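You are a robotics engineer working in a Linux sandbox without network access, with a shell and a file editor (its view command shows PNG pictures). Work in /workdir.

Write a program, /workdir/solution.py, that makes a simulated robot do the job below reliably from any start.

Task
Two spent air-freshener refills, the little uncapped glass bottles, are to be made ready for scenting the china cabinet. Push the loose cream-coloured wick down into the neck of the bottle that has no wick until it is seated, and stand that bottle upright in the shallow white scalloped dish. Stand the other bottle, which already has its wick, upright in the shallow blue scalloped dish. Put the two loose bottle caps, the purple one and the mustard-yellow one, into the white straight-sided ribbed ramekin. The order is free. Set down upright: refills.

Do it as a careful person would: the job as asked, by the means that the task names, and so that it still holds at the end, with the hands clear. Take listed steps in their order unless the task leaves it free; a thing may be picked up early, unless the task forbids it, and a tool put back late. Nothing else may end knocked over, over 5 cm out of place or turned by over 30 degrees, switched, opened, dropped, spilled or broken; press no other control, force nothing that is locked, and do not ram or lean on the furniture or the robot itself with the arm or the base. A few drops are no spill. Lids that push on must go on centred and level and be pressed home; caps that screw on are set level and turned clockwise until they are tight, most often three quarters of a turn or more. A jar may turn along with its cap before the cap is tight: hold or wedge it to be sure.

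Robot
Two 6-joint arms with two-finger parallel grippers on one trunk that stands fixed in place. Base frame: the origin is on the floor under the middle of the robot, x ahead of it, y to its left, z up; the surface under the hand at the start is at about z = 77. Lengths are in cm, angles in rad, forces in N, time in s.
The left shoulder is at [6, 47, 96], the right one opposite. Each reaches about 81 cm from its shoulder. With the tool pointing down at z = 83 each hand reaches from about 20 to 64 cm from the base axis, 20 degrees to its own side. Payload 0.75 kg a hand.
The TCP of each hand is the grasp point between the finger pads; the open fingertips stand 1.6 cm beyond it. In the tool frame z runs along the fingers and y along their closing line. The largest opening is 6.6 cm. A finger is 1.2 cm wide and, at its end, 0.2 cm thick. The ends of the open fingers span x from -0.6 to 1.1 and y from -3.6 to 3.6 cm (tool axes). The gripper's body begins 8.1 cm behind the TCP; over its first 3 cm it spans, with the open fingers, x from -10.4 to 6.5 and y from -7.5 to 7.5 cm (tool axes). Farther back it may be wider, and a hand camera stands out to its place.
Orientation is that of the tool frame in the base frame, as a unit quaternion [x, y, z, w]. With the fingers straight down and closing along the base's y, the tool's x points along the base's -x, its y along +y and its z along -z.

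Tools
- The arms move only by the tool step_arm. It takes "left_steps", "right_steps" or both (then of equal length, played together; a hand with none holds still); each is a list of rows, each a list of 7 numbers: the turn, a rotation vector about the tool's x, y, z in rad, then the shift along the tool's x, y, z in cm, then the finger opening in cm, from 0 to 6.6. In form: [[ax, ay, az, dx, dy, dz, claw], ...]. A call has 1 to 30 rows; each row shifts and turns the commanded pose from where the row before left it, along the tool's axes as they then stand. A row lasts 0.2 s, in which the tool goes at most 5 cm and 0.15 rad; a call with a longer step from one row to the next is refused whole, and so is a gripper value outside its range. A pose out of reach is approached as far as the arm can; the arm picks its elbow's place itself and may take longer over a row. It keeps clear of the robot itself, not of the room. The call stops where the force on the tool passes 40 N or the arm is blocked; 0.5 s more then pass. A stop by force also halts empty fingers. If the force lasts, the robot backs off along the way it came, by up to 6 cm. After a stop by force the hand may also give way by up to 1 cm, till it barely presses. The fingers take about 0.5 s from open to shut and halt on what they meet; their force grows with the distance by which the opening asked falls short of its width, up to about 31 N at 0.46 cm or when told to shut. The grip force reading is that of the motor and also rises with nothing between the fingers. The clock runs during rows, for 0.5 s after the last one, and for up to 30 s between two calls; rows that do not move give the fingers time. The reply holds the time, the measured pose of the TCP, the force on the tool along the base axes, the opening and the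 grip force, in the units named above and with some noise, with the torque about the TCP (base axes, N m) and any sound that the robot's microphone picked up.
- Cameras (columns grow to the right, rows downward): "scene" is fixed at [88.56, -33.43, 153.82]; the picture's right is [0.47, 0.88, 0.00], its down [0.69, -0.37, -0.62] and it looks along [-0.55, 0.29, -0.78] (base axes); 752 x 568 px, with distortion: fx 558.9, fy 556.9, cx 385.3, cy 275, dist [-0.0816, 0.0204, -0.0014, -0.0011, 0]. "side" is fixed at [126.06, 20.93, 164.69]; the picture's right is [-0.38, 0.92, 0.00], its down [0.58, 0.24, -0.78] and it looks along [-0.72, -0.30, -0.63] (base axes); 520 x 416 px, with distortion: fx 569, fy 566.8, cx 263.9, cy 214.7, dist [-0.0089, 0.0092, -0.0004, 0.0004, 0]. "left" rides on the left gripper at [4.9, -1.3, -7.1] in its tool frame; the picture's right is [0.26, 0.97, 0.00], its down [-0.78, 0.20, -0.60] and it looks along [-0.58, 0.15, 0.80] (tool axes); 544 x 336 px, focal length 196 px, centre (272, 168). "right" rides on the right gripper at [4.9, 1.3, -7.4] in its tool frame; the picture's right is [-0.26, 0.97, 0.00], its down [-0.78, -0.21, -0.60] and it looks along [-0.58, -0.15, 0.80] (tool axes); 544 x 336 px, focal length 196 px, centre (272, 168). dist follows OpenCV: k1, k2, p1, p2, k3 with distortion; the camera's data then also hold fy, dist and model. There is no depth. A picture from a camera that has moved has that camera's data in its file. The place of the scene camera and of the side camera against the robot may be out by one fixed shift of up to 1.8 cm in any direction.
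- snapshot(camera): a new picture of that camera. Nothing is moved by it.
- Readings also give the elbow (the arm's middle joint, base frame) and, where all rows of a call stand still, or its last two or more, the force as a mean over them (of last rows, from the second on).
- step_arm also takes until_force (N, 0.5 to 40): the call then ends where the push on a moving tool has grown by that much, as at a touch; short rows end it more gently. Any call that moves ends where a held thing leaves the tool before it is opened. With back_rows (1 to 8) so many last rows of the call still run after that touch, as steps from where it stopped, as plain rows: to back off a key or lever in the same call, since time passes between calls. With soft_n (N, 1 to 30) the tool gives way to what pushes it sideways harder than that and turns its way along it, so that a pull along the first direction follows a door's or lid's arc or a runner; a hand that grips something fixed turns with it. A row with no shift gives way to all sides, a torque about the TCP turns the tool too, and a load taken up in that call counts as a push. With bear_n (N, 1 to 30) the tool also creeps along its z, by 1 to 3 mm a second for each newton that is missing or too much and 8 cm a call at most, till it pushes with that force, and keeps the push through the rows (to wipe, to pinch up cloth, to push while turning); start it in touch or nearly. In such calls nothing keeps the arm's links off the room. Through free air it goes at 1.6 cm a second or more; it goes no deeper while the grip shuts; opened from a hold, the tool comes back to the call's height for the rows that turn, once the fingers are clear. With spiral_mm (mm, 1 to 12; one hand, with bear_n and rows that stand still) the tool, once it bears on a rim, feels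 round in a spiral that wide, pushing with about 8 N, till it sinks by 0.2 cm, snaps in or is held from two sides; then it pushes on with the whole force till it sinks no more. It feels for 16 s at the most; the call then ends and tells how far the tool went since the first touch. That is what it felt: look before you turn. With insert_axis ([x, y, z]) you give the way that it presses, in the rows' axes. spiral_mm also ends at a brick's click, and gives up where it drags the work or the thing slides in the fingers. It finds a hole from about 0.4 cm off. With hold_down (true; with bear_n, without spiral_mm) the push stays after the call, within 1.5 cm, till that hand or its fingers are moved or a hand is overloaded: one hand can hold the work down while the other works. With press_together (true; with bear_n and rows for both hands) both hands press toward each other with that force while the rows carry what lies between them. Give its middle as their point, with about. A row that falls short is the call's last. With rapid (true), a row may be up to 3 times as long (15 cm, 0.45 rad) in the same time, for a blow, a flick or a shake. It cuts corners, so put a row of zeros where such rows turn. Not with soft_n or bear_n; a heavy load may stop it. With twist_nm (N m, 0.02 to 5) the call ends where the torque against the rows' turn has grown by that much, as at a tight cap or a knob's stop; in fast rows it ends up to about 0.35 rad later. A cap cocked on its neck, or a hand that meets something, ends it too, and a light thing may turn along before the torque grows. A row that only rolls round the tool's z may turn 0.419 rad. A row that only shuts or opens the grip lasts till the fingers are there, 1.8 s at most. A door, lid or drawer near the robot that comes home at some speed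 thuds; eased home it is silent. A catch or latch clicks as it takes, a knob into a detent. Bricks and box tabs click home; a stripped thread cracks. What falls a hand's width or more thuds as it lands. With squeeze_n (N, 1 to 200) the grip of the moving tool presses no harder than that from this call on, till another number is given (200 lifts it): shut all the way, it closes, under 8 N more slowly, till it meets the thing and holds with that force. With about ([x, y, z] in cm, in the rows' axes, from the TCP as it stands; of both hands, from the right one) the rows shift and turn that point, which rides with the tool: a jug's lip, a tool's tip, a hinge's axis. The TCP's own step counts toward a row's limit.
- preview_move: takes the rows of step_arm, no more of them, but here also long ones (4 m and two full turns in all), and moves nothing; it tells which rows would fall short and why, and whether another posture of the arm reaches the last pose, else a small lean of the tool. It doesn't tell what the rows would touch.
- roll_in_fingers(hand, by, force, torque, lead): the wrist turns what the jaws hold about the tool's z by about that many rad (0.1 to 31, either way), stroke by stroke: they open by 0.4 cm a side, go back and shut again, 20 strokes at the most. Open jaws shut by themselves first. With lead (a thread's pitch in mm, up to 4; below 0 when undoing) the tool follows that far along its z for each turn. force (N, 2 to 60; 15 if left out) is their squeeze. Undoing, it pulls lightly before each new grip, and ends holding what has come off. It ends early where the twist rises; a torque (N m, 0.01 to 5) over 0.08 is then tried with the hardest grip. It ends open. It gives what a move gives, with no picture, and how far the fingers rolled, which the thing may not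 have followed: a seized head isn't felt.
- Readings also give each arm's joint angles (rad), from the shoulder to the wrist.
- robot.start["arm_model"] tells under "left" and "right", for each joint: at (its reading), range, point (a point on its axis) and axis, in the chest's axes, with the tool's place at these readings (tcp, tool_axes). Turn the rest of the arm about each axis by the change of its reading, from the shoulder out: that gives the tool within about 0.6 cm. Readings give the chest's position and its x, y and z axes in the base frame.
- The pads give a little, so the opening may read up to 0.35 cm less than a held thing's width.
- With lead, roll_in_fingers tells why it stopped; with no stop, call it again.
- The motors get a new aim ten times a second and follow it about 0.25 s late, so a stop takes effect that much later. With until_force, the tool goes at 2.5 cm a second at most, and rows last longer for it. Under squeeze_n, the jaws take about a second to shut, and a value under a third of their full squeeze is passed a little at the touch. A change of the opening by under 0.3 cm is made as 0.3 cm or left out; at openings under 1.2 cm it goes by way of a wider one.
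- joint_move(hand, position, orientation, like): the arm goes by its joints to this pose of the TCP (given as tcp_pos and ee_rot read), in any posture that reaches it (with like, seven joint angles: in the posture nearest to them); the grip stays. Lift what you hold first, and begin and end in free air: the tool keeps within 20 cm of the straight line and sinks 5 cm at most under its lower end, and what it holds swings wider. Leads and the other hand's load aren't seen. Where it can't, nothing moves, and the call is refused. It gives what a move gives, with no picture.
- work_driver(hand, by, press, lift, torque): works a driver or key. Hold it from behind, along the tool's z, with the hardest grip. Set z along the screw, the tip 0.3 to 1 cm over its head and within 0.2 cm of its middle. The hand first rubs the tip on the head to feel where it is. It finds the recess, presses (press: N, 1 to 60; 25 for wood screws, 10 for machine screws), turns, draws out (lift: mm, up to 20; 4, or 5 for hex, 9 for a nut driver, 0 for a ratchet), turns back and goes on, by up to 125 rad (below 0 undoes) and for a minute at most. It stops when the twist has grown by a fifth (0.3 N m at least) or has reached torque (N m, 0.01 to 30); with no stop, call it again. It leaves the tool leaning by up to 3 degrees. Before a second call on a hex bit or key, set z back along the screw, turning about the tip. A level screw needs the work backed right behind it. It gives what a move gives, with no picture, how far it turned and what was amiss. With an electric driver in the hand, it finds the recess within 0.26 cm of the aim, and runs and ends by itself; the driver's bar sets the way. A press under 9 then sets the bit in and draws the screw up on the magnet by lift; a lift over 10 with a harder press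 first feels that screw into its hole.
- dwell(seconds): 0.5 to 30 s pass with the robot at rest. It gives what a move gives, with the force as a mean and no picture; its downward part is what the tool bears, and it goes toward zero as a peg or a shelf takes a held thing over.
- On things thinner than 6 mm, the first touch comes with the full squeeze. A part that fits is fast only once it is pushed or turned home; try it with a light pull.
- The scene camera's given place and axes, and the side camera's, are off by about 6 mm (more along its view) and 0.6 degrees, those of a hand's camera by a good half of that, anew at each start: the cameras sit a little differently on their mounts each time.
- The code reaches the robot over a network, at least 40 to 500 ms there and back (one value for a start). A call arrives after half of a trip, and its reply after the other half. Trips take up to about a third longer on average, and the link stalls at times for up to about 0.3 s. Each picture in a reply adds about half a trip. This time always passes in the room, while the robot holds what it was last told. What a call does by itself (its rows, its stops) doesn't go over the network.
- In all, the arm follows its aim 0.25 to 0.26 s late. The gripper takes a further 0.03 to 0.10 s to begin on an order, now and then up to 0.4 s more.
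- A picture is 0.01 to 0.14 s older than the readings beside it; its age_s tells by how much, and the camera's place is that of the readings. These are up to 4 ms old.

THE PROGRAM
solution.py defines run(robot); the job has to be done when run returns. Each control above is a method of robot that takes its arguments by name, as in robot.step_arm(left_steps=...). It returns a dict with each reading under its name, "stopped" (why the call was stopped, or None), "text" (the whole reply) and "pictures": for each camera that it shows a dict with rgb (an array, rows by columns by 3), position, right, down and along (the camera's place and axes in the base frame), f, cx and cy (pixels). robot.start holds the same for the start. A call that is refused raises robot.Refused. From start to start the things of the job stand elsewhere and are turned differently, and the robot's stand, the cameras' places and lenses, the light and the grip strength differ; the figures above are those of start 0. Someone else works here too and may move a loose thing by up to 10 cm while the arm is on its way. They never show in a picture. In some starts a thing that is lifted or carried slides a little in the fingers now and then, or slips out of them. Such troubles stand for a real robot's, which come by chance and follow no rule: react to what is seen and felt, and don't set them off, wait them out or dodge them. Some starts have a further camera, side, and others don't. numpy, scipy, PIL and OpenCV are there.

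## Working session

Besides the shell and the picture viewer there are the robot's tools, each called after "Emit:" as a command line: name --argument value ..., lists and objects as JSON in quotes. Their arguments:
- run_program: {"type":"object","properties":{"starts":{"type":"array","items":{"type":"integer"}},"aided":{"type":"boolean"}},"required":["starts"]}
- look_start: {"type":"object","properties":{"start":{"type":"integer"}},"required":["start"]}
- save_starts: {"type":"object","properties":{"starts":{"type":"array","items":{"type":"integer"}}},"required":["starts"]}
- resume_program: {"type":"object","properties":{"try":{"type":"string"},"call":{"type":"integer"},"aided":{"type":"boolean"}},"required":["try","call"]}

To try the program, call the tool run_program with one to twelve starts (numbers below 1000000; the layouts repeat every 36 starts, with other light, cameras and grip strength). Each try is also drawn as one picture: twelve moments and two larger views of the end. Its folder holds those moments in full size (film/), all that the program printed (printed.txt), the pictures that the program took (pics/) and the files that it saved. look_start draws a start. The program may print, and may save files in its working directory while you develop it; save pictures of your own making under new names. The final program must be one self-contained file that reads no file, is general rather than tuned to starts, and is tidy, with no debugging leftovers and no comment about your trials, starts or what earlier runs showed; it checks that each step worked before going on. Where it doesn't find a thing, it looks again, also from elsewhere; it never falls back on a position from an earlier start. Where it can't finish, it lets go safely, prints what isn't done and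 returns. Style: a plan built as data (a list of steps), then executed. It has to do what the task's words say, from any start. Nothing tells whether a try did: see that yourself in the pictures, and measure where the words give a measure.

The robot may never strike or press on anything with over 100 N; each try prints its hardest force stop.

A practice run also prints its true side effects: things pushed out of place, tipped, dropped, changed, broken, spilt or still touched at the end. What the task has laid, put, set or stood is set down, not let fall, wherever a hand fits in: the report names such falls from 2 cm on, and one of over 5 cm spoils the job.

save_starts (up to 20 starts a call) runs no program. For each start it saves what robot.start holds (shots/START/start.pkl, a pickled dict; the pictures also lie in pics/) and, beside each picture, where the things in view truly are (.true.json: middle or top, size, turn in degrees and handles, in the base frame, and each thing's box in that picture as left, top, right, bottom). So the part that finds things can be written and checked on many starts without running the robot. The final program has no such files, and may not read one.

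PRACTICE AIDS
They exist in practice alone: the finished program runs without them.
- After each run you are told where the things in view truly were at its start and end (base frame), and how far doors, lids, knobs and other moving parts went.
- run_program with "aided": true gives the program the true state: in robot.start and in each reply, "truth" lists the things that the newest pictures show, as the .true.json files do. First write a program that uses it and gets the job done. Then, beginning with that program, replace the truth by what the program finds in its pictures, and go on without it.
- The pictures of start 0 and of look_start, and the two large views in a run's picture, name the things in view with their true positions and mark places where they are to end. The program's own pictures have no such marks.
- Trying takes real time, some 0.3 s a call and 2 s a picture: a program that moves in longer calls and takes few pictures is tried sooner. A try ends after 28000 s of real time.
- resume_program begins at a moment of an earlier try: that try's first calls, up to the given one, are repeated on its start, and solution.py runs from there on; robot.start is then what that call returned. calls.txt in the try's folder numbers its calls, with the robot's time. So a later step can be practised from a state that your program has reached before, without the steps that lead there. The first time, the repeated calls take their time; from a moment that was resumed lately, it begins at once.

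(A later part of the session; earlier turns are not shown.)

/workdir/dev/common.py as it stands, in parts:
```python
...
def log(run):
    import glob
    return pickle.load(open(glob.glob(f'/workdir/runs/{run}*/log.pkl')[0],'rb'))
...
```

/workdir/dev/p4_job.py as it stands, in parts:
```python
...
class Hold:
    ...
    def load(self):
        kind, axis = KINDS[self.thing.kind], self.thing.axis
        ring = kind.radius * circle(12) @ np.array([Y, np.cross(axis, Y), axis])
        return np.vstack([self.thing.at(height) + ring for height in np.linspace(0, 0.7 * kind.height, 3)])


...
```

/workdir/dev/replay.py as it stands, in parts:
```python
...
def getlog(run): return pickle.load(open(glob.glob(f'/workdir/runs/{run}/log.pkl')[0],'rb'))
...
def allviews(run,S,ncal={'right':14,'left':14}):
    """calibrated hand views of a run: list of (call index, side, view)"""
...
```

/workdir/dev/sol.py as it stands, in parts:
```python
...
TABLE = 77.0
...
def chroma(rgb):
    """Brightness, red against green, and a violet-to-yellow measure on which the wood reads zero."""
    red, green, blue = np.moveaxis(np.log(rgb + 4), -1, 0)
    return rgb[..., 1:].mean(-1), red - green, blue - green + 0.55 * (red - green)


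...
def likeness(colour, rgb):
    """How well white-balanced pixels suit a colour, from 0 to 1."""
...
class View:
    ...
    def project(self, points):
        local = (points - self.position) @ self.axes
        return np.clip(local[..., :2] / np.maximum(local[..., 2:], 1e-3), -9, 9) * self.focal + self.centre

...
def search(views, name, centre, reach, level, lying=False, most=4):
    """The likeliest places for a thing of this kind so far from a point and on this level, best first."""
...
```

Emit:
save_starts --starts '[160,161,162,163,164,165,166,167,168,169,170,171,172,173,174,175,176,177,178,179]'

```text
shots/160: start.pkl, pics/000_scene.true.json, pics/000_right.true.json, pics/000_left.true.json, pics/000_side.true.json
shots/161: start.pkl, pics/000_scene.true.json, pics/000_right.true.json, pics/000_left.true.json, pics/000_side.true.json
shots/162: start.pkl, pics/000_scene.true.json, pics/000_right.true.json, pics/000_left.true.json, pics/000_side.true.json
shots/163: start.pkl, pics/000_scene.true.json, pics/000_right.true.json, pics/000_left.true.json, pics/000_side.true.json
shots/164: start.pkl, pics/000_scene.true.json, pics/000_right.true.json, pics/000_left.true.json, pics/000_side.true.json
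shots/165: start.pkl, pics/000_scene.true.json, pics/000_right.true.json, pics/000_left.true.json, pics/000_side.true.json
shots/166: start.pkl, pics/000_scene.true.json, pics/000_right.true.json, pics/000_left.true.json, pics/000_side.true.json
shots/167: start.pkl, pics/000_scene.true.json, pics/000_right.true.json, pics/000_left.true.json, pics/000_side.true.json
shots/168: start.pkl, pics/000_scene.true.json, pics/000_right.true.json, pics/000_left.true.json, pics/000_side.true.json
shots/169: start.pkl, pics/000_scene.true.json, pics/000_right.true.json, pics/000_left.true.json, pics/000_side.true.json
shots/170: start.pkl, pics/000_scene.true.json, pics/000_right.true.json, pics/000_left.true.json, pics/000_side.true.json
shots/171: start.pkl, pics/000_scene.true.json, pics/000_right.true.json, pics/000_left.true.json, pics/000_side.true.json
shots/172: start.pkl, pics/000_scene.true.json, pics/000_right.true.json, pics/000_left.true.json, pics/000_side.true.json
shots/173: start.pkl, pics/000_scene.true.json, pics/000_right.true.json, pics/000_left.true.json, pics/000_side.true.json
shots/174: start.pkl, pics/000_scene.true.json, pics/000_right.true.json, pics/000_left.true.json, pics/000_side.true.json
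shots/175: start.pkl, pics/000_scene.true.json, pics/000_right.true.json, pics/000_left.true.json, pics/000_side.true.json
shots/176: start.pkl, pics/000_scene.true.json, pics/000_right.true.json, pics/000_left.true.json, pics/000_side.true.json
shots/177: start.pkl, pics/000_scene.true.json, pics/000_right.true.json, pics/000_left.true.json, pics/000_side.true.json
shots/178: start.pkl, pics/000_scene.true.json, pics/000_right.true.json, pics/000_left.true.json, pics/000_side.true.json
shots/179: start.pkl, pics/000_scene.true.json, pics/000_right.true.json, pics/000_left.true.json, pics/000_side.true.json
```

Emit:
save_starts --starts '[180,181,182,183,184,185,186,187,188,189,190,191,192,193,194,195,196,197,198,199]'

```text
shots/180: start.pkl, pics/000_scene.true.json, pics/000_right.true.json, pics/000_left.true.json, pics/000_side.true.json
shots/181: start.pkl, pics/000_scene.true.json, pics/000_right.true.json, pics/000_left.true.json, pics/000_side.true.json
shots/182: start.pkl, pics/000_scene.true.json, pics/000_right.true.json, pics/000_left.true.json, pics/000_side.true.json
shots/183: start.pkl, pics/000_scene.true.json, pics/000_right.true.json, pics/000_left.true.json, pics/000_side.true.json
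shots/184: start.pkl, pics/000_scene.true.json, pics/000_right.true.json, pics/000_left.true.json, pics/000_side.true.json
shots/185: start.pkl, pics/000_scene.true.json, pics/000_right.true.json, pics/000_left.true.json, pics/000_side.true.json
shots/186: start.pkl, pics/000_scene.true.json, pics/000_right.true.json, pics/000_left.true.json, pics/000_side.true.json
shots/187: start.pkl, pics/000_scene.true.json, pics/000_right.true.json, pics/000_left.true.json, pics/000_side.true.json
shots/188: start.pkl, pics/000_scene.true.json, pics/000_right.true.json, pics/000_left.true.json, pics/000_side.true.json
shots/189: start.pkl, pics/000_scene.true.json, pics/000_right.true.json, pics/000_left.true.json, pics/000_side.true.json
shots/190: start.pkl, pics/000_scene.true.json, pics/000_right.true.json, pics/000_left.true.json, pics/000_side.true.json
shots/191: start.pkl, pics/000_scene.true.json, pics/000_right.true.json, pics/000_left.true.json, pics/000_side.true.json
shots/192: start.pkl, pics/000_scene.true.json, pics/000_right.true.json, pics/000_left.true.json, pics/000_side.true.json
shots/193: start.pkl, pics/000_scene.true.json, pics/000_right.true.json, pics/000_left.true.json, pics/000_side.true.json
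shots/194: start.pkl, pics/000_scene.true.json, pics/000_right.true.json, pics/000_left.true.json, pics/000_side.true.json
shots/195: start.pkl, pics/000_scene.true.json, pics/000_right.true.json, pics/000_left.true.json, pics/000_side.true.json
shots/196: start.pkl, pics/000_scene.true.json, pics/000_right.true.json, pics/000_left.true.json, pics/000_side.true.json
shots/197: start.pkl, pics/000_scene.true.json, pics/000_right.true.json, pics/000_left.true.json, pics/000_side.true.json
shots/198: start.pkl, pics/000_scene.true.json, pics/000_right.true.json, pics/000_left.true.json, pics/000_side.true.json
shots/199: start.pkl, pics/000_scene.true.json, pics/000_right.true.json, pics/000_left.true.json, pics/000_side.true.json
```

```bash
cd /workdir/dev; cat > t50.py <<'EOF'
"""lighting of the saved starts"""
import pickle,glob,numpy as np,cv2,os
from replay import getlog
rows=[]
def stat(n,s):
    out=[n]
    for cam in('right','left'):
        rgb=np.asarray(s['pictures'][cam]['rgb'],np.float32)
        g=cv2.cvtColor(rgb,cv2.COLOR_RGB2GRAY)
        out+=[np.median(g),(np.median(rgb,-1)>245).mean(),np.log(rgb[...,0].mean()/rgb[...,2].mean()),np.median(abs(g-cv2.medianBlur(g,3))[:]),np.percentile(abs(cv2.Laplacian(cv2.GaussianBlur(g,(0,0),0.7),-1)),99.5)]
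    rows.append(out)
for d in sorted(glob.glob('/workdir/shots/*/start.pkl')):
    n=int(d.split('/')[-2])
    if n>=100: stat(n,pickle.load(open(d,'rb')))
stat(53,getlog('023_start53')[0]); stat(52,getlog('023_start52')[0]); stat(45,getlog('022_start45')[0])
A=np.array(rows); np.set_printoptions(suppress=True,precision=3,linewidth=200)
print(A[-3:]); print(np.percentile(A,[0,10,50,90,100],axis=0))
for c,nm in((1,'level'),(2,'burnt'),(3,'warm'),(4,'noise'),(5,'sharp')):
    o=A[np.argsort(A[:,c])]; print(nm,'low',[(int(r[0]),round(r[c],2)) for r in o[:6].tolist()],'high',[(int(r[0]),round(r[c],2)) for r in o[-6:].tolist()])
EOF
python t50.py
```

```text
[[53.    91.94   0.059  0.215  0.772 62.911 64.509  0.02   0.186  0.299 49.065]
 [52.    52.584  0.001  0.19   0.701 56.54  58.751  0.004  0.212  1.06  48.44 ]
 [45.    52.512  0.001  0.17   0.701 45.203 73.465  0.027  0.281  1.    76.683]]
[[ 45.     41.534   0.     -0.      0.114  23.915  48.975   0.     -0.055   0.114  24.509]
 [107.2    46.416   0.      0.076   0.29   28.654  54.213   0.      0.101   0.299  32.37 ]
 [148.     53.089   0.001   0.157   0.527  42.708  61.851   0.013   0.187   0.484  47.785]
 [188.8    62.983   0.005   0.225   0.886  62.74   75.276   0.027   0.252   0.934  70.387]
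 [199.     91.94    0.059   0.452   1.071  74.618  93.699   0.078   0.334   1.168  81.253]]
level low [(131, 41.53), (102, 43.83), (105, 44.48), (100, 44.69), (153, 44.92), (188, 45.09)] high [(147, 66.07), (176, 66.67), (139, 68.69), (109, 68.7), (186, 78.43), (53, 91.94)]
burnt low [(100, 0.0), (102, 0.0), (107, 0.0), (105, 0.0), (125, 0.0), (130, 0.0)] high [(165, 0.01), (121, 0.01), (147, 0.01), (143, 0.01), (186, 0.02), (53, 0.06)]
warm low [(117, -0.0), (194, 0.03), (150, 0.03), (179, 0.04), (157, 0.05), (178, 0.05)] high [(176, 0.26), (145, 0.27), (188, 0.28), (144, 0.28), (198, 0.3), (123, 0.45)]
noise low [(159, 0.11), (182, 0.11), (116, 0.17), (137, 0.18), (181, 0.18), (180, 0.18)] high [(112, 0.94), (163, 0.95), (102, 1.0), (140, 1.0), (187, 1.0), (194, 1.07)]
sharp low [(183, 23.92), (125, 24.7), (124, 25.14), (115, 25.22), (159, 25.26), (169, 25.88)] high [(152, 68.98), (134, 69.27), (167, 70.18), (113, 71.33), (172, 72.7), (165, 74.62)]
```

```bash
cd /workdir/dev; cat p1_vision.py p2_arm.py p3_plan.py p4_job.py > sol.py; ./build.sh p1_vision.py p2_arm.py p3_plan.py p4_job.py rec.py; tail -3 ../solution.py
```

```text
1917 ../solution.py
        r.note('wall', round(_time.time() - r.t0), 'from', round(r.t0) % 10000)
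        open('notes.txt', 'w').write('\n'.join(r.notes) + '\n')
        if type(robot).__name__ != 'Replay': _pickle.dump((r.start, r.log), open('log.pkl', 'wb'))
```

Emit:
run_program --starts '[53,186,131,123,117,183,194,102,48,52]' --aided true

```text
start 53: the program ran to its end; ended at 745 s after 462 calls; force stops 0; side effects: none; picture: runs/036_start53/film.png
truly, at the start (base frame, cm): vanilla refill bottle middle [44.2, -32.3, 80.0], turned 7.0 degrees; white scent dish middle [72.8, -17.8, 78.0], turned -115.0 degrees; lavender refill bottle middle [46.0, -14.0, 80.0], turned 180.0 degrees; blue scent dish middle [32.6, -7.5, 78.0], turned -165.0 degrees; lavender refill cap middle [29.2, -19.3, 79.0], turned 122.0 degrees; ramekin middle [49.0, 2.9, 79.3], turned 5.0 degrees; vanilla refill cap middle [66.4, -34.0, 79.0], turned 59.0 degrees; lavender wick middle [46.0, -14.0, 81.5], turned 180.0 degrees; vanilla wick middle [39.0, -20.0, 77.3], turned 180.0 degrees; warmer switch middle [56.5, -58.1, 79.3], turned to -12.0 degrees (shut -12.0, open 12.0); refill drawer middle [42.4, -17.0, 67.6], slid to 0.0 (shut 0.0, open 28.0); candle warmer middle [63.2, -58.0, 78.7], turned 180.0 degrees
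truly, at the end (base frame, cm): vanilla refill bottle middle [72.9, -17.3, 80.4], turned -42.0 degrees; white scent dish middle [72.8, -17.8, 78.0], turned -115.0 degrees; lavender refill bottle middle [32.7, -7.0, 80.4], turned -161.0 degrees; blue scent dish middle [32.6, -7.5, 78.0], turned -165.0 degrees; lavender refill cap middle [48.5, 4.4, 79.8], turned 118.0 degrees; ramekin middle [48.7, 2.5, 79.3], turned 5.0 degrees; vanilla refill cap middle [48.3, 1.5, 79.8], turned 151.0 degrees; warmer switch middle [56.5, -58.1, 79.3], turned to -12.0 degrees (shut -12.0, open 12.0); serving spoon middle [56.0, 37.0, 78.1], turned -92.0 degrees; cloth drawer middle [42.5, 35.0, 67.6], slid to 0.0 (shut 0.0, open 28.0); candle warmer middle [63.2, -58.0, 78.7], turned 180.0 degrees
truly, parts that move: warmer switch turns from -12 (shut) to 12 (open) degrees: -12 at the start, -12 to -12 on the way, -12 at the end; refill drawer slides from 0 (shut) to 280 (open) mm: 0 at the start, 0 to 0 on the way, 0 at the end; cloth drawer slides from 0 (shut) to 280 (open) mm: 0 at the start, 0 to 0 on the way, 0 at the end
Done: the purple cap into the ramekin.
Done: the yellow cap into the ramekin.
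Done: the wicked bottle into the blue dish.
Done: the wick into the bare bottle.
Done: the bare bottle into the white dish.

start 186: the program ran to its end; ended at 686 s after 389 calls; force stops 0; side effects: none; picture: runs/036_start186/film.png
truly, at the start (base frame, cm): vanilla refill bottle middle [39.6, -32.5, 80.0], turned 61.0 degrees; white scent dish middle [70.7, -18.5, 78.0], turned -70.0 degrees; lavender refill bottle middle [46.0, -14.0, 80.0], turned -180.0 degrees; blue scent dish middle [37.7, 9.4, 78.0], turned 9.0 degrees; lavender refill cap middle [31.0, -20.1, 79.0], turned -42.0 degrees; ramekin middle [55.7, 3.1, 79.3], turned -129.0 degrees; vanilla refill cap middle [50.9, -27.8, 79.0], turned 7.0 degrees; lavender wick middle [46.0, -14.0, 81.5], turned -180.0 degrees; vanilla wick middle [39.0, -20.0, 77.3], turned -180.0 degrees; warmer switch middle [56.5, -58.1, 79.3], turned to -12.0 degrees (shut -12.0, open 12.0)
truly, at the end (base frame, cm): vanilla refill bottle middle [71.1, -18.4, 80.4], turned 103.0 degrees; white scent dish middle [70.7, -18.5, 78.0], turned -70.0 degrees; lavender refill bottle middle [38.4, 9.5, 80.4], turned 123.0 degrees; blue scent dish middle [37.7, 9.4, 78.0], turned 9.0 degrees; lavender refill cap middle [57.3, 3.6, 79.8], turned -80.0 degrees; ramekin middle [55.7, 2.5, 79.3], turned -129.0 degrees; vanilla refill cap middle [54.9, 1.4, 79.8], turned -14.0 degrees; warmer switch middle [56.5, -58.1, 79.3], turned to -12.0 degrees (shut -12.0, open 12.0); serving spoon middle [56.0, 37.0, 78.1], turned -92.0 degrees; candle warmer middle [63.2, -58.0, 78.7], turned 180.0 degrees
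truly, parts that move: warmer switch turns from -12 (shut) to 12 (open) degrees: -12 at the start, -12 to -12 on the way, -12 at the end
Done: the purple cap into the ramekin.
Done: the yellow cap into the ramekin.
Done: the wicked bottle into the blue dish.
Done: the wick into the bare bottle.
Done: the bare bottle into the white dish.

start 131: the program ran to its end; ended at 956 s after 531 calls; force stops 0; side effects: none; picture: runs/036_start131/film.png
truly, at the start (base frame, cm): vanilla refill bottle middle [57.1, -28.4, 80.0], turned 154.0 degrees; white scent dish middle [56.9, -14.5, 78.0], turned 72.0 degrees; lavender refill bottle middle [46.0, -14.0, 80.0], turned 180.0 degrees; blue scent dish middle [36.3, -3.6, 78.0], turned -70.0 degrees; lavender refill cap middle [30.9, -20.5, 79.0], turned 109.0 degrees; ramekin middle [56.7, 8.3, 79.3], turned -17.0 degrees; vanilla refill cap middle [54.9, -38.8, 79.0], turned 31.0 degrees; vanilla wick middle [39.0, -20.0, 77.3], turned 180.0 degrees; lavender wick middle [46.0, -14.0, 81.5], turned 180.0 degrees; warmer switch middle [56.5, -58.1, 79.3], turned to -12.0 degrees (shut -12.0, open 12.0)
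truly, at the end (base frame, cm): vanilla refill bottle middle [57.0, -14.1, 80.4], turned -176.0 degrees; white scent dish middle [56.9, -14.5, 78.0], turned 72.0 degrees; lavender refill bottle middle [36.6, -3.3, 80.4], turned -164.0 degrees; blue scent dish middle [36.3, -3.6, 78.0], turned -70.0 degrees; lavender refill cap middle [57.1, 5.9, 79.8], turned 78.0 degrees; ramekin middle [56.6, 7.8, 79.3], turned -10.0 degrees; vanilla refill cap middle [55.4, 8.6, 79.8], turned 90.0 degrees; warmer switch middle [56.5, -58.1, 79.3], turned to -12.0 degrees (shut -12.0, open 12.0); serving spoon middle [56.0, 37.0, 78.1], turned -92.0 degrees
truly, parts that move: warmer switch turns from -12 (shut) to 12 (open) degrees: -12 at the start, -12 to -12 on the way, -12 at the end; lamp button slides from 0 (shut) to 4 (open) mm: -0 at the start, -0 to -0 on the way, -0 at the end; refill drawer slides from 0 (shut) to 280 (open) mm: 0 at the start, 0 to 0 on the way, 0 at the end
Done: the purple cap into the ramekin.
Done: the yellow cap into the ramekin.
Done: the wicked bottle into the blue dish.
Done: the wick into the bare bottle.
Done: the bare bottle into the white dish.

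start 123: the program ran to its end; ended at 995 s after 603 calls; force stops 0; side effects: none; picture: runs/036_start123/film.png
truly, at the start (base frame, cm): vanilla refill bottle middle [52.5, -37.9, 80.0], turned -37.0 degrees; white scent dish middle [73.6, -23.1, 78.0], turned -100.0 degrees; lavender refill bottle middle [51.0, -14.0, 80.0], turned 180.0 degrees; blue scent dish middle [39.4, 5.6, 78.0], turned -23.0 degrees; lavender refill cap middle [36.3, -8.0, 79.0], turned -115.0 degrees; ramekin middle [55.5, 12.2, 79.3], turned -125.0 degrees; vanilla refill cap middle [64.8, -26.1, 79.0], turned -85.0 degrees; lavender wick middle [51.0, -14.0, 81.5], turned 180.0 degrees; vanilla wick middle [44.0, -20.0, 77.3], turned 180.0 degrees; polish lid middle [75.0, -4.0, 80.3], turned -90.0 degrees
truly, at the end (base frame, cm): vanilla refill bottle middle [73.9, -23.1, 80.4], turned 23.0 degrees; white scent dish middle [73.6, -23.1, 78.0], turned -100.0 degrees; lavender refill bottle middle [39.6, 5.8, 80.4], turned -176.0 degrees; blue scent dish middle [39.4, 5.6, 78.0], turned -23.0 degrees; lavender refill cap middle [56.3, 11.2, 79.8], turned -88.0 degrees; ramekin middle [55.2, 12.4, 79.3], turned -124.0 degrees; vanilla refill cap middle [54.6, 13.2, 79.8], turned -15.0 degrees; warmer switch middle [61.5, -58.1, 79.3], turned to -12.0 degrees (shut -12.0, open 12.0); serving spoon middle [61.0, 37.0, 78.1], turned -92.0 degrees
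truly, parts that move: warmer switch turns from -12 (shut) to 12 (open) degrees: -12 at the start, -12 to -12 on the way, -12 at the end; refill drawer slides from 0 (shut) to 280 (open) mm: 0 at the start, 0 to 0 on the way, 0 at the end; lamp button slides from 0 (shut) to 4 (open) mm: -0 at the start, -0 to -0 on the way, -0 at the end
Trouble: the yellow cap has toppled.
Trouble: the left hand cannot get at the yellow cap.
Done: the purple cap into the ramekin.
Done: the yellow cap into the ramekin.
Done: the wicked bottle into the blue dish.
Done: the wick into the bare bottle.
Done: the bare bottle into the white dish.

start 117: the program ran to its end; ended at 632 s after 407 calls; force stops 0; side effects: none; picture: runs/036_start117/film.png
truly, at the start (base frame, cm): vanilla refill bottle middle [46.4, -29.3, 80.0], turned 156.0 degrees; white scent dish middle [71.2, -18.7, 78.0], turned -18.0 degrees; lavender refill bottle middle [46.0, -14.0, 80.0], turned 180.0 degrees; blue scent dish middle [41.2, 11.9, 78.0], turned -144.0 degrees; lavender refill cap middle [30.8, -5.6, 79.0], turned 152.0 degrees; ramekin middle [58.0, 0.5, 79.3], turned -174.0 degrees; vanilla refill cap middle [59.9, -37.8, 79.0], turned 172.0 degrees; vanilla wick middle [39.0, -20.0, 77.3], turned 180.0 degrees; lavender wick middle [46.0, -14.0, 81.5], turned 180.0 degrees; warmer switch middle [56.5, -58.1, 79.3], turned to -12.0 degrees (shut -12.0, open 12.0)
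truly, at the end (base frame, cm): vanilla refill bottle middle [71.8, -18.7, 80.4], turned 96.0 degrees; white scent dish middle [71.2, -18.7, 78.0], turned -18.0 degrees; lavender refill bottle middle [41.6, 12.1, 80.4], turned 131.0 degrees; blue scent dish middle [41.1, 12.0, 78.0], turned -144.0 degrees; lavender refill cap middle [60.1, 1.2, 79.8], turned 179.0 degrees; ramekin middle [58.0, -0.2, 79.3], turned -172.0 degrees; vanilla refill cap middle [57.2, -1.1, 79.8], turned 146.0 degrees; warmer switch middle [56.5, -58.1, 79.3], turned to -12.0 degrees (shut -12.0, open 12.0); serving spoon middle [56.0, 37.0, 78.1], turned -92.0 degrees; lavender wick middle [41.6, 12.1, 81.9], turned 131.0 degrees
truly, parts that move: warmer switch turns from -12 (shut) to 12 (open) degrees: -12 at the start, -12 to -12 on the way, -12 at the end
Done: the purple cap into the ramekin.
Done: the yellow cap into the ramekin.
Done: the wicked bottle into the blue dish.
Done: the wick into the bare bottle.
Done: the bare bottle into the white dish.

start 183: the program ran to its end; ended at 724 s after 452 calls; force stops 0; side effects: none; picture: runs/036_start183/film.png
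truly, at the start (base frame, cm): vanilla refill bottle middle [42.4, -33.9, 80.0], turned 52.0 degrees; white scent dish middle [62.8, -24.2, 78.0], turned -84.0 degrees; lavender refill bottle middle [41.0, -14.0, 80.0], turned 180.0 degrees; blue scent dish middle [27.2, 9.8, 78.0], turned -44.0 degrees; lavender refill cap middle [22.5, -11.2, 79.0], turned -172.0 degrees; ramekin middle [43.3, 10.1, 79.3], turned -155.0 degrees; vanilla refill cap middle [49.3, -14.1, 79.0], turned 60.0 degrees; lavender wick middle [41.0, -14.0, 81.5], turned 180.0 degrees; vanilla wick middle [34.0, -20.0, 77.3], turned 180.0 degrees; warmer switch middle [51.5, -58.1, 79.3], turned to -12.0 degrees (shut -12.0, open 12.0); polish lid middle [65.0, -4.0, 80.3], turned -90.0 degrees; polishing sponge middle [63.5, 10.0, 78.6]; silver polish tub middle [65.0, -4.0, 78.8], turned -90.0 degrees; candle warmer middle [58.2, -58.0, 78.7], turned 180.0 degrees; serving spoon middle [51.0, 37.0, 78.1], turned -92.0 degrees; fig candle lid middle [78.0, -42.0, 84.7], turned -95.0 degrees
truly, at the end (base frame, cm): vanilla refill bottle middle [62.9, -24.0, 80.4], turned 3.0 degrees; white scent dish middle [62.8, -24.2, 78.0], turned -84.0 degrees; lavender refill bottle middle [27.2, 10.0, 80.4], turned 174.0 degrees; blue scent dish middle [27.2, 9.8, 78.0], turned -44.0 degrees; lavender refill cap middle [44.8, 8.8, 79.8], turned -169.0 degrees; ramekin middle [43.3, 10.3, 79.3], turned -158.0 degrees; vanilla refill cap middle [43.6, 12.6, 79.8], turned 60.0 degrees; warmer switch middle [51.5, -58.1, 79.3], turned to -12.0 degrees (shut -12.0, open 12.0); serving spoon middle [51.0, 37.0, 78.1], turned -92.0 degrees; candle warmer middle [58.2, -58.0, 78.7], turned 180.0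 degrees; lavender wick middle [27.2, 10.0, 81.9], turned 174.0 degrees
truly, parts that move: warmer switch turns from -12 (shut) to 12 (open) degrees: -12 at the start, -12 to -12 on the way, -12 at the end; lamp button slides from 0 (shut) to 4 (open) mm: -0 at the start, -0 to -0 on the way, -0 at the end
Done: the purple cap into the ramekin.
Done: the yellow cap into the ramekin.
Done: the wicked bottle into the blue dish.
Done: the wick into the bare bottle.
Done: the bare bottle into the white dish.

start 194: the program ran to its end; ended at 740 s after 434 calls; force stops 0; side effects: none; picture: runs/036_start194/film.png
truly, at the start (base frame, cm): vanilla refill bottle middle [49.4, -25.4, 80.0], turned 131.0 degrees; white scent dish middle [62.5, -17.8, 78.0], turned -178.0 degrees; lavender refill bottle middle [46.0, -14.0, 80.0], turned -180.0 degrees; blue scent dish middle [31.0, 0.6, 78.0], turned -35.0 degrees; lavender refill cap middle [32.5, -22.1, 79.0], turned 33.0 degrees; ramekin middle [57.4, 3.5, 79.3], turned 173.0 degrees; vanilla refill cap middle [65.8, -28.2, 79.0], turned -122.0 degrees; lavender wick middle [46.0, -14.0, 81.5], turned -180.0 degrees; vanilla wick middle [39.0, -20.0, 77.3], turned -180.0 degrees; polishing sponge middle [68.5, 10.0, 78.6]; polish lid middle [70.0, -4.0, 80.3], turned -90.0 degrees; serving spoon middle [56.0, 37.0, 78.1], turned -92.0 degrees; silver polish tub middle [70.0, -4.0, 78.8], turned -90.0 degrees; warmer switch middle [56.5, -58.1, 79.3], turned to -12.0 degrees (shut -12.0, open 12.0)
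truly, at the end (base frame, cm): vanilla refill bottle middle [63.2, -17.6, 80.4], turned 170.0 degrees; white scent dish middle [62.5, -17.8, 78.0], turned -178.0 degrees; lavender refill bottle middle [31.3, 1.1, 80.4], turned -153.0 degrees; blue scent dish middle [31.0, 0.6, 78.0], turned -35.0 degrees; lavender refill cap middle [59.0, 4.7, 79.8], turned -10.0 degrees; ramekin middle [57.3, 3.3, 79.3], turned 173.0 degrees; vanilla refill cap middle [56.5, 2.5, 79.8], turned -138.0 degrees; warmer switch middle [56.5, -58.1, 79.3], turned to -12.0 degrees (shut -12.0, open 12.0); serving spoon middle [56.0, 37.0, 78.1], turned -92.0 degrees; candle warmer middle [63.2, -58.0, 78.7], turned 180.0 degrees
truly, parts that move: warmer switch turns from -12 (shut) to 12 (open) degrees: -12 at the start, -12 to -12 on the way, -12 at the end
Done: the purple cap into the ramekin.
Done: the yellow cap into the ramekin.
Done: the wicked bottle into the blue dish.
Done: the wick into the bare bottle.
Done: the bare bottle into the white dish.

start 102: the program ran to its end; ended at 679 s after 436 calls; force stops 0; side effects: none; picture: runs/036_start102/film.png
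truly, at the start (base frame, cm): vanilla refill bottle middle [42.8, -24.8, 80.0], turned 62.0 degrees; white scent dish middle [55.4, -25.3, 78.0], turned 51.0 degrees; lavender refill bottle middle [41.0, -14.0, 80.0], turned -180.0 degrees; blue scent dish middle [30.9, -1.0, 78.0], turned 116.0 degrees; lavender refill cap middle [26.3, -17.5, 79.0], turned -177.0 degrees; ramekin middle [40.5, 12.5, 79.3], turned -84.0 degrees; vanilla refill cap middle [46.8, -36.6, 79.0], turned 42.0 degrees; lavender wick middle [41.0, -14.0, 81.5], turned -180.0 degrees; vanilla wick middle [34.0, -20.0, 77.3], turned -180.0 degrees; polish lid middle [65.0, -4.0, 80.3], turned -90.0 degrees; silver polish tub middle [65.0, -4.0, 78.8], turned -90.0 degrees; polishing sponge middle [63.5, 10.0, 78.6]; warmer switch middle [51.5, -58.1, 79.3], turned to -12.0 degrees (shut -12.0, open 12.0)
truly, at the end (base frame, cm): vanilla refill bottle middle [55.9, -25.2, 80.4], turned 58.0 degrees; white scent dish middle [55.4, -25.3, 78.0], turned 51.0 degrees; lavender refill bottle middle [31.3, -0.6, 80.4], turned -161.0 degrees; blue scent dish middle [30.9, -1.0, 78.0], turned 116.0 degrees; lavender refill cap middle [42.3, 13.9, 79.8], turned 136.0 degrees; ramekin middle [40.6, 12.4, 79.3], turned -85.0 degrees; vanilla refill cap middle [39.9, 11.4, 79.8], turned 35.0 degrees; warmer switch middle [51.5, -58.1, 79.3], turned to -12.0 degrees (shut -12.0, open 12.0); serving spoon middle [51.0, 37.0, 78.1], turned -92.0 degrees; vanilla wick middle [55.9, -25.2, 81.9], turned -151.0 degrees; candle warmer middle [58.2, -58.0, 78.7], turned 180.0 degrees
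truly, parts that move: warmer switch turns from -12 (shut) to 12 (open) degrees: -12 at the start, -12 to -12 on the way, -12 at the end; lamp button slides from 0 (shut) to 4 (open) mm: -0 at the start, -0 to -0 on the way, -0 at the end
Done: the purple cap into the ramekin.
Done: the yellow cap into the ramekin.
Done: the wicked bottle into the blue dish.
Done: the wick into the bare bottle.
Done: the bare bottle into the white dish.

start 48: the program ran to its end; ended at 988 s after 598 calls; force stops 0; side effects: none; picture: runs/036_start48/film.png
truly, at the start (base frame, cm): vanilla refill bottle middle [48.8, -29.9, 80.0], turned -157.0 degrees; white scent dish middle [62.5, -21.9, 78.0], turned -20.0 degrees; lavender refill bottle middle [41.0, -19.0, 80.0], turned -180.0 degrees; blue scent dish middle [34.2, 3.2, 78.0], turned 2.0 degrees; lavender refill cap middle [27.1, -9.5, 79.0], turned 11.0 degrees; ramekin middle [47.6, 4.8, 79.3], turned -80.0 degrees; vanilla refill cap middle [64.6, -33.4, 79.0], turned -22.0 degrees; lavender wick middle [41.0, -19.0, 81.5], turned -180.0 degrees; vanilla wick middle [34.0, -25.0, 77.3], turned -180.0 degrees; polishing sponge middle [63.5, 5.0, 78.6]; polish lid middle [65.0, -9.0, 80.3], turned -90.0 degrees; silver polish tub middle [65.0, -9.0, 78.8], turned -90.0 degrees; serving spoon middle [51.0, 32.0, 78.1], turned -92.0 degrees
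truly, at the end (base frame, cm): vanilla refill bottle middle [62.8, -21.9, 80.4], turned 165.0 degrees; white scent dish middle [62.5, -21.9, 78.0], turned -20.0 degrees; lavender refill bottle middle [34.5, 3.5, 80.4], turned -156.0 degrees; blue scent dish middle [34.2, 3.2, 78.0], turned 2.0 degrees; lavender refill cap middle [48.9, 3.4, 79.8], turned 34.0 degrees; ramekin middle [47.5, 4.7, 79.3], turned -80.0 degrees; vanilla refill cap middle [46.1, 4.5, 79.8], turned 17.0 degrees; warmer switch middle [51.5, -63.1, 79.3], turned to -12.0 degrees (shut -12.0, open 12.0); serving spoon middle [51.0, 32.0, 78.1], turned -92.0 degrees; candle warmer middle [58.2, -63.0, 78.7], turned 180.0 degrees
truly, parts that move: warmer switch turns from -12 (shut) to 12 (open) degrees: -12 at the start, -12 to -12 on the way, -12 at the end
Done: the purple cap into the ramekin.
Done: the yellow cap into the ramekin.
Done: the wicked bottle into the blue dish.
Done: the wick into the bare bottle.
Done: the bare bottle into the white dish.

start 52: the program ran to its end; ended at 607 s after 409 calls; force stops 0; side effects: none; picture: runs/036_start52/film.png
truly, at the start (base frame, cm): vanilla refill bottle middle [53.3, -17.5, 80.0], turned -51.0 degrees; white scent dish middle [59.1, -30.4, 78.0], turned -25.0 degrees; lavender refill bottle middle [46.0, -14.0, 80.0], turned 180.0 degrees; blue scent dish middle [35.4, 1.2, 78.0], turned 62.0 degrees; lavender refill cap middle [29.2, -14.0, 79.0], turned -133.0 degrees; ramekin middle [55.8, -4.8, 79.3], turned 175.0 degrees; vanilla refill cap middle [71.1, -23.1, 79.0], turned -145.0 degrees; lavender wick middle [46.0, -14.0, 81.5], turned 180.0 degrees; warmer switch middle [56.5, -58.1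, 79.3], turned to -12.0 degrees (shut -12.0, open 12.0); vanilla wick middle [39.0, -20.0, 77.3], turned 180.0 degrees; candle warmer middle [63.2, -58.0, 78.7], turned 180.0 degrees; polishing sponge middle [68.5, 10.0, 78.6]; polish lid middle [70.0, -4.0, 80.3], turned -90.0 degrees; serving spoon middle [56.0, 37.0, 78.1], turned -92.0 degrees; silver polish tub middle [70.0, -4.0, 78.8], turned -90.0 degrees; fig candle lid middle [83.0, -42.0, 84.7], turned -95.0 degrees
truly, at the end (base frame, cm): vanilla refill bottle middle [59.3, -30.0, 80.4], turned -65.0 degrees; white scent dish middle [59.1, -30.4, 78.0], turned -25.0 degrees; lavender refill bottle middle [35.4, 1.7, 80.4], turned -157.0 degrees; blue scent dish middle [35.4, 1.2, 78.0], turned 62.0 degrees; lavender refill cap middle [56.8, -3.5, 79.8], turned -87.0 degrees; ramekin middle [55.3, -5.0, 79.3], turned 173.0 degrees; vanilla refill cap middle [55.0, -6.0, 79.8], turned -83.0 degrees; warmer switch middle [56.5, -58.1, 79.3], turned to -12.0 degrees (shut -12.0, open 12.0); vanilla wick middle [59.3, -30.0, 81.9], turned 75.0 degrees; serving spoon middle [56.0, 37.0, 78.1], turned -92.0 degrees; candle warmer middle [63.2, -58.0, 78.7], turned 180.0 degrees
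truly, parts that move: warmer switch turns from -12 (shut) to 12 (open) degrees: -12 at the start, -12 to -12 on the way, -12 at the end
Done: the purple cap into the ramekin.
Done: the yellow cap into the ramekin.
Done: the wicked bottle into the blue dish.
Done: the wick into the bare bottle.
Done: the bare bottle into the white dish.
```

```bash
cd /workdir/dev; cat nv.sh; grep -v "lower\|grip " /workdir/runs/036_start123/notes.txt | cut -c1-170 | sed -n 1,110p
```

```text
#!/bin/bash
# compact view of a run's notes
grep -v "truth\|^      [a-z]" /workdir/runs/$1/notes.txt | sed -E 's/Way\(.*\) ([0-9inf])/\1/; s/<run_path>.//; s/ -> None//; s/(notice  -> True [a-z ]+): [a-z ]+/\1/' | awk -v a=${2:-0} -v b=${3:-9999} '$1>=a && $1<=b' | cut -c1-${4:-200}
49 calibrate  -> None [-0.    0.1  -0.03 -1.39 -1.26  0.96] [ 0.15  0.15 -0.68]
49 displace [0.   0.   0.04]  -> None 
49 survey right -> None unseen set()
      blue dish: blue dish[40.21  5.29 76.99] sc 1.00
      white dish: white dish[ 74.03 -23.73  76.95] sc 0.74
      ramekin: ramekin[56.41 11.88 76.93] sc 0.79
      purple cap: purple cap[37.   -8.4  77.32] sc 0.94
      yellow cap: yellow cap[ 65.32 -26.73  77.16] sc 0.77
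      bare bottle: bottle[ 52.94 -38.44  77.02] sc 1.50
      wicked bottle: bottle[ 51.63 -14.51  77.11] sc 1.18 proud
      wick: wick[ 44.51 -24.51  77.67][-0.  1.  0.] sc 0.99
49 best_way purple cap ramekin ->  3.04 left 0.35
98 calibrate  -> None [-0.   -0.11  0.1   3.77 -2.03  1.03] [ 0.06 -0.19  0.46]
98 displace [-1.31 -1.53 -0.16]  -> None 
102 notice  -> True purple cap: purple cap[36.65 -8.55 77.32] sc 0.92
112       truth lavender refill cap [36.0, -8.2, 79.0] 0
114       truth lavender refill cap [36.2, -8.3, 81.2] 1
114 take  -> None purple cap op 2.38 foot [0.94 0.   2.97] tilt 0.35 q [-1.04  0.9   0.96  0.    0.93 -0.  ]
115       truth lavender refill cap [57.7, 11.1, 85.3] 1
117 notice  -> True ramekin: ramekin[55.66 11.93 76.93] sc 0.99
118       truth lavender refill cap [56.8, 11.1, 84.8] 1
119       truth lavender refill cap [56.8, 11.1, 84.3] 0
121       truth lavender refill cap [56.8, 11.1, 83.6] 0
123       truth lavender refill cap [57.0, 10.9, 83.0] 0
124       truth lavender refill cap [56.9, 11.0, 82.7] 0
125       truth lavender refill cap [57.0, 11.0, 82.3] 0
126       truth lavender refill cap [57.0, 10.9, 81.9] 0
127       truth lavender refill cap [57.0, 11.0, 81.5] 0
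128       truth lavender refill cap [56.9, 11.0, 81.0] 0
129       truth lavender refill cap [56.9, 11.0, 80.6] 0
130       truth lavender refill cap [56.9, 11.0, 80.3] 0
131       truth lavender refill cap [56.9, 11.0, 80.0] 0
137 let_go  -> None 
141 notice  -> True purple cap: purple cap[57.18 10.6  77.73] sc 0.70
141 carry  -> None purple cap left 0.35 ramekin
141 best_way yellow cap ramekin ->  inf None None
141 best_way yellow cap yellow cap[34. -5. 77.] sc 0.77 ->  0.61 right 0.35
141 best_way yellow cap ramekin yellow cap[34. -5. 77.] sc 0.77 ->  0.84 left 0.35
146 notice  -> True yellow cap: yellow cap[ 64.08 -27.08  78.41][0.98 0.22 0.  ] sc 0.78
146 carry TROUBLE the yellow cap has toppled
146 MAKE SAFE <run_path>.Trouble: the yellow cap has toppled
197 survey right -> None unseen set()
      blue dish: blue dish[40.19  5.25 77.01] sc 1.00
      white dish: white dish[ 74.   -23.71  76.92] sc 0.71
      ramekin: ramekin[56.37 11.9  76.88] sc 0.73
      purple cap: purple cap[57.92 10.6  77.85] sc 0.80
      yellow cap: yellow cap[ 65.39 -26.71  77.06] sc 0.77
      bare bottle: bottle[ 52.93 -38.44  77.  ] sc 1.45
      wicked bottle: bottle[ 51.6  -14.45  77.05] sc 1.16 proud
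      wick: wick[ 44.51 -24.5   77.61][0.01 1.   0.  ] sc 1.00
197 best_way yellow cap ramekin ->  inf None None
197 best_way yellow cap yellow cap[34. -5. 77.] sc 0.77 ->  0.63 right 0.35
197 best_way yellow cap ramekin yellow cap[34. -5. 77.] sc 0.77 ->  0.83 left 0.35
201 notice  -> True yellow cap: yellow cap[ 65.09 -26.73  77.06] sc 0.82
213       truth vanilla refill cap [65.1, -26.1, 81.5] 0
213 take  -> None yellow cap op 2.38 foot [0.86 0.   2.84] tilt 0.34 q [0.33 0.9  0.98 0.   0.92 0.  ]
214       truth vanilla refill cap [33.2, -4.6, 83.1] 0
217       truth vanilla refill cap [33.1, -4.4, 82.8] 0
218       truth vanilla refill cap [33.1, -4.4, 82.4] 0
219       truth vanilla refill cap [33.1, -4.5, 82.1] 0
220       truth vanilla refill cap [33.1, -4.4, 81.6] 0
221       truth vanilla refill cap [33.1, -4.4, 81.2] 0
222       truth vanilla refill cap [33.1, -4.4, 80.8] 0
223       truth vanilla refill cap [33.1, -4.4, 80.4] 0
224       truth vanilla refill cap [33.1, -4.4, 80.1] 0
225       truth vanilla refill cap [33.1, -4.4, 79.6] 0
226       truth vanilla refill cap [33.1, -4.4, 79.3] 0
227       truth vanilla refill cap [33.2, -4.4, 79.0] 0
232 let_go  -> None 
236 notice  -> True yellow cap: yellow cap[33.98 -4.52 77.  ] sc 0.88
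236 carry  -> None yellow cap right 0.35 yellow cap[34. -5. 77.] sc 0.77
236 best_way yellow cap ramekin ->  0.85 left 0.35
241 notice  -> True yellow cap: yellow cap[33.61 -5.1  77.  ] sc 0.90
242       truth vanilla refill cap [35.5, -9.1, 79.0] 0
243       truth vanilla refill cap [37.2, -12.5, 79.0] 0
247 notice  -> True yellow cap: yellow cap[ 37.9 -13.2  77. ] sc 0.89
247 carry TROUBLE the left hand cannot get at the yellow cap
247 MAKE SAFE <run_path>.Trouble: the left hand cannot get at the yellow cap
299 survey right -> None unseen set()
      blue dish: blue dish[40.19  5.26 77.  ] sc 1.00
      white dish: white dish[ 74.01 -23.74  76.9 ] sc 0.71
      ramekin: ramekin[56.31 11.71 77.02] sc 0.76
      purple cap: purple cap[57.85 10.58 77.89] sc 0.80
      yellow cap: yellow cap[ 37.76 -12.9   77.3 ] sc 0.91
      bare bottle: bottle[ 52.95 -38.52  77.  ] sc 1.44
      wicked bottle: bottle[ 51.59 -14.48  77.06] sc 1.20 proud
      wick: wick[ 44.51 -24.54  77.65][0. 1. 0.] sc 0.99
299 best_way wicked bottle blue dish ->  1.15 right 0.35
303 notice  -> True wicked bottle: bottle[ 51.7  -14.43  77.06] sc 1.12 proud
320       truth lavender refill bottle [50.9, -14.0, 82.1] 1
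320 take  -> None wicked bottle op 4.03 foot [ 0.83 -0.    2.24] tilt 0.35 q [ 0.58  0.69  1.4   0.17  0.73 -0.45]
321       truth lavender refill bottle [39.3, 5.5, 84.6] 0
323 slid_bottle  -> None 
323 notice  -> True blue dish: blue dish[40.32  5.29 77.  ] sc 0.98
325       truth lavender refill bottle [39.4, 5.6, 84.1] 0
326       truth lavender refill bottle [39.4, 5.5, 83.8] 0
327       truth lavender refill bottle [39.4, 5.5, 83.4] 0
328       truth lavender refill bottle [39.3, 5.5, 82.9] 0
329       truth lavender refill bottle [39.4, 5.5, 82.4] 0
331       truth lavender refill bottle [39.4, 5.6, 81.9] 0
332       truth lavender refill bottle [39.5, 5.6, 81.5] 0
333       truth lavender refill bottle [39.4, 5.6, 81.0] 0
334       truth lavender refill bottle [39.4, 5.5, 80.5] 0
338 slid_bottle  -> None 
342 let_go  -> None 
346 notice  -> True wicked bottle: bottle[40.48  5.48 77.4 ] sc 0.96 proud
346 carry  -> None wicked bottle right 0.35 blue dish
350 notice  -> True wick: wick[ 44.5  -24.43  77.65][0.01 1.   0.  ] sc 1.00
369       truth vanilla wick [43.7, -20.0, 77.3] 90
373       truth vanilla wick [43.7, -20.0, 78.6] 90
```

```bash
cd /workdir/dev; cat > t51.py <<'EOF'
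import sol as S
from sol import *
from replay import *
A,V,R=allviews('036_start123',S)
print(A['right'].gains,A['left'].gains)
tiles=[]
for i,h,v in V:
    if i in(145,200):
        c=np.array([65.3,-26.7,77])
        for ly in(False,True): print(i,ly,[(t.foot,t.axis,round(t.score,2)) for t in search([v],'yellow cap',c,3,TABLE,ly)])
        u,w=v.project(c+2*Z).astype(int)
        p=cv2.getRectSubPix(v.smooth,(120,120),(int(u),int(w))); l,wa,vi=chroma(p)
        tiles.append(np.hstack([p,np.dstack([likeness('yellow',p)*255]*3),np.dstack([128-vi*400]*3),cv2.getRectSubPix(v.rgb,(120,120),(int(u),int(w)))]))
cv2.imwrite('/workdir/view/c.png',cv2.resize(np.clip(np.vstack(tiles),0,255).astype(np.uint8)[...,::-1],None,fx=2.5,fy=2.5,interpolation=cv2.INTER_NEAREST))
EOF
python t51.py
```

```text
[0.82 1.   1.17] [0.98 1.   1.05]
145 False [(array([ 65.3 , -26.77,  77.  ]), array([0., 0., 1.]), np.float64(0.74)), (array([ 65.  , -26.79,  77.  ]), array([0., 0., 1.]), np.float64(0.68))]
145 True [(array([ 64.16, -27.05,  78.25]), array([0.98, 0.21, 0.  ]), np.float64(0.79)), (array([ 61.34, -27.76,  78.25]), array([0.97, 0.26, 0.  ]), np.float64(0.31))]
200 False [(array([ 65.23, -26.72,  77.  ]), array([0., 0., 1.]), np.float64(0.81)), (array([ 65.  , -26.74,  77.  ]), array([0., 0., 1.]), np.float64(0.7))]
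200 True [(array([ 64.12, -26.98,  78.25]), array([0.98, 0.18, 0.  ]), np.float64(0.82)), (array([ 62.09, -26.95,  78.25]), array([1.  , 0.06, 0.  ]), np.float64(0.31))]
```

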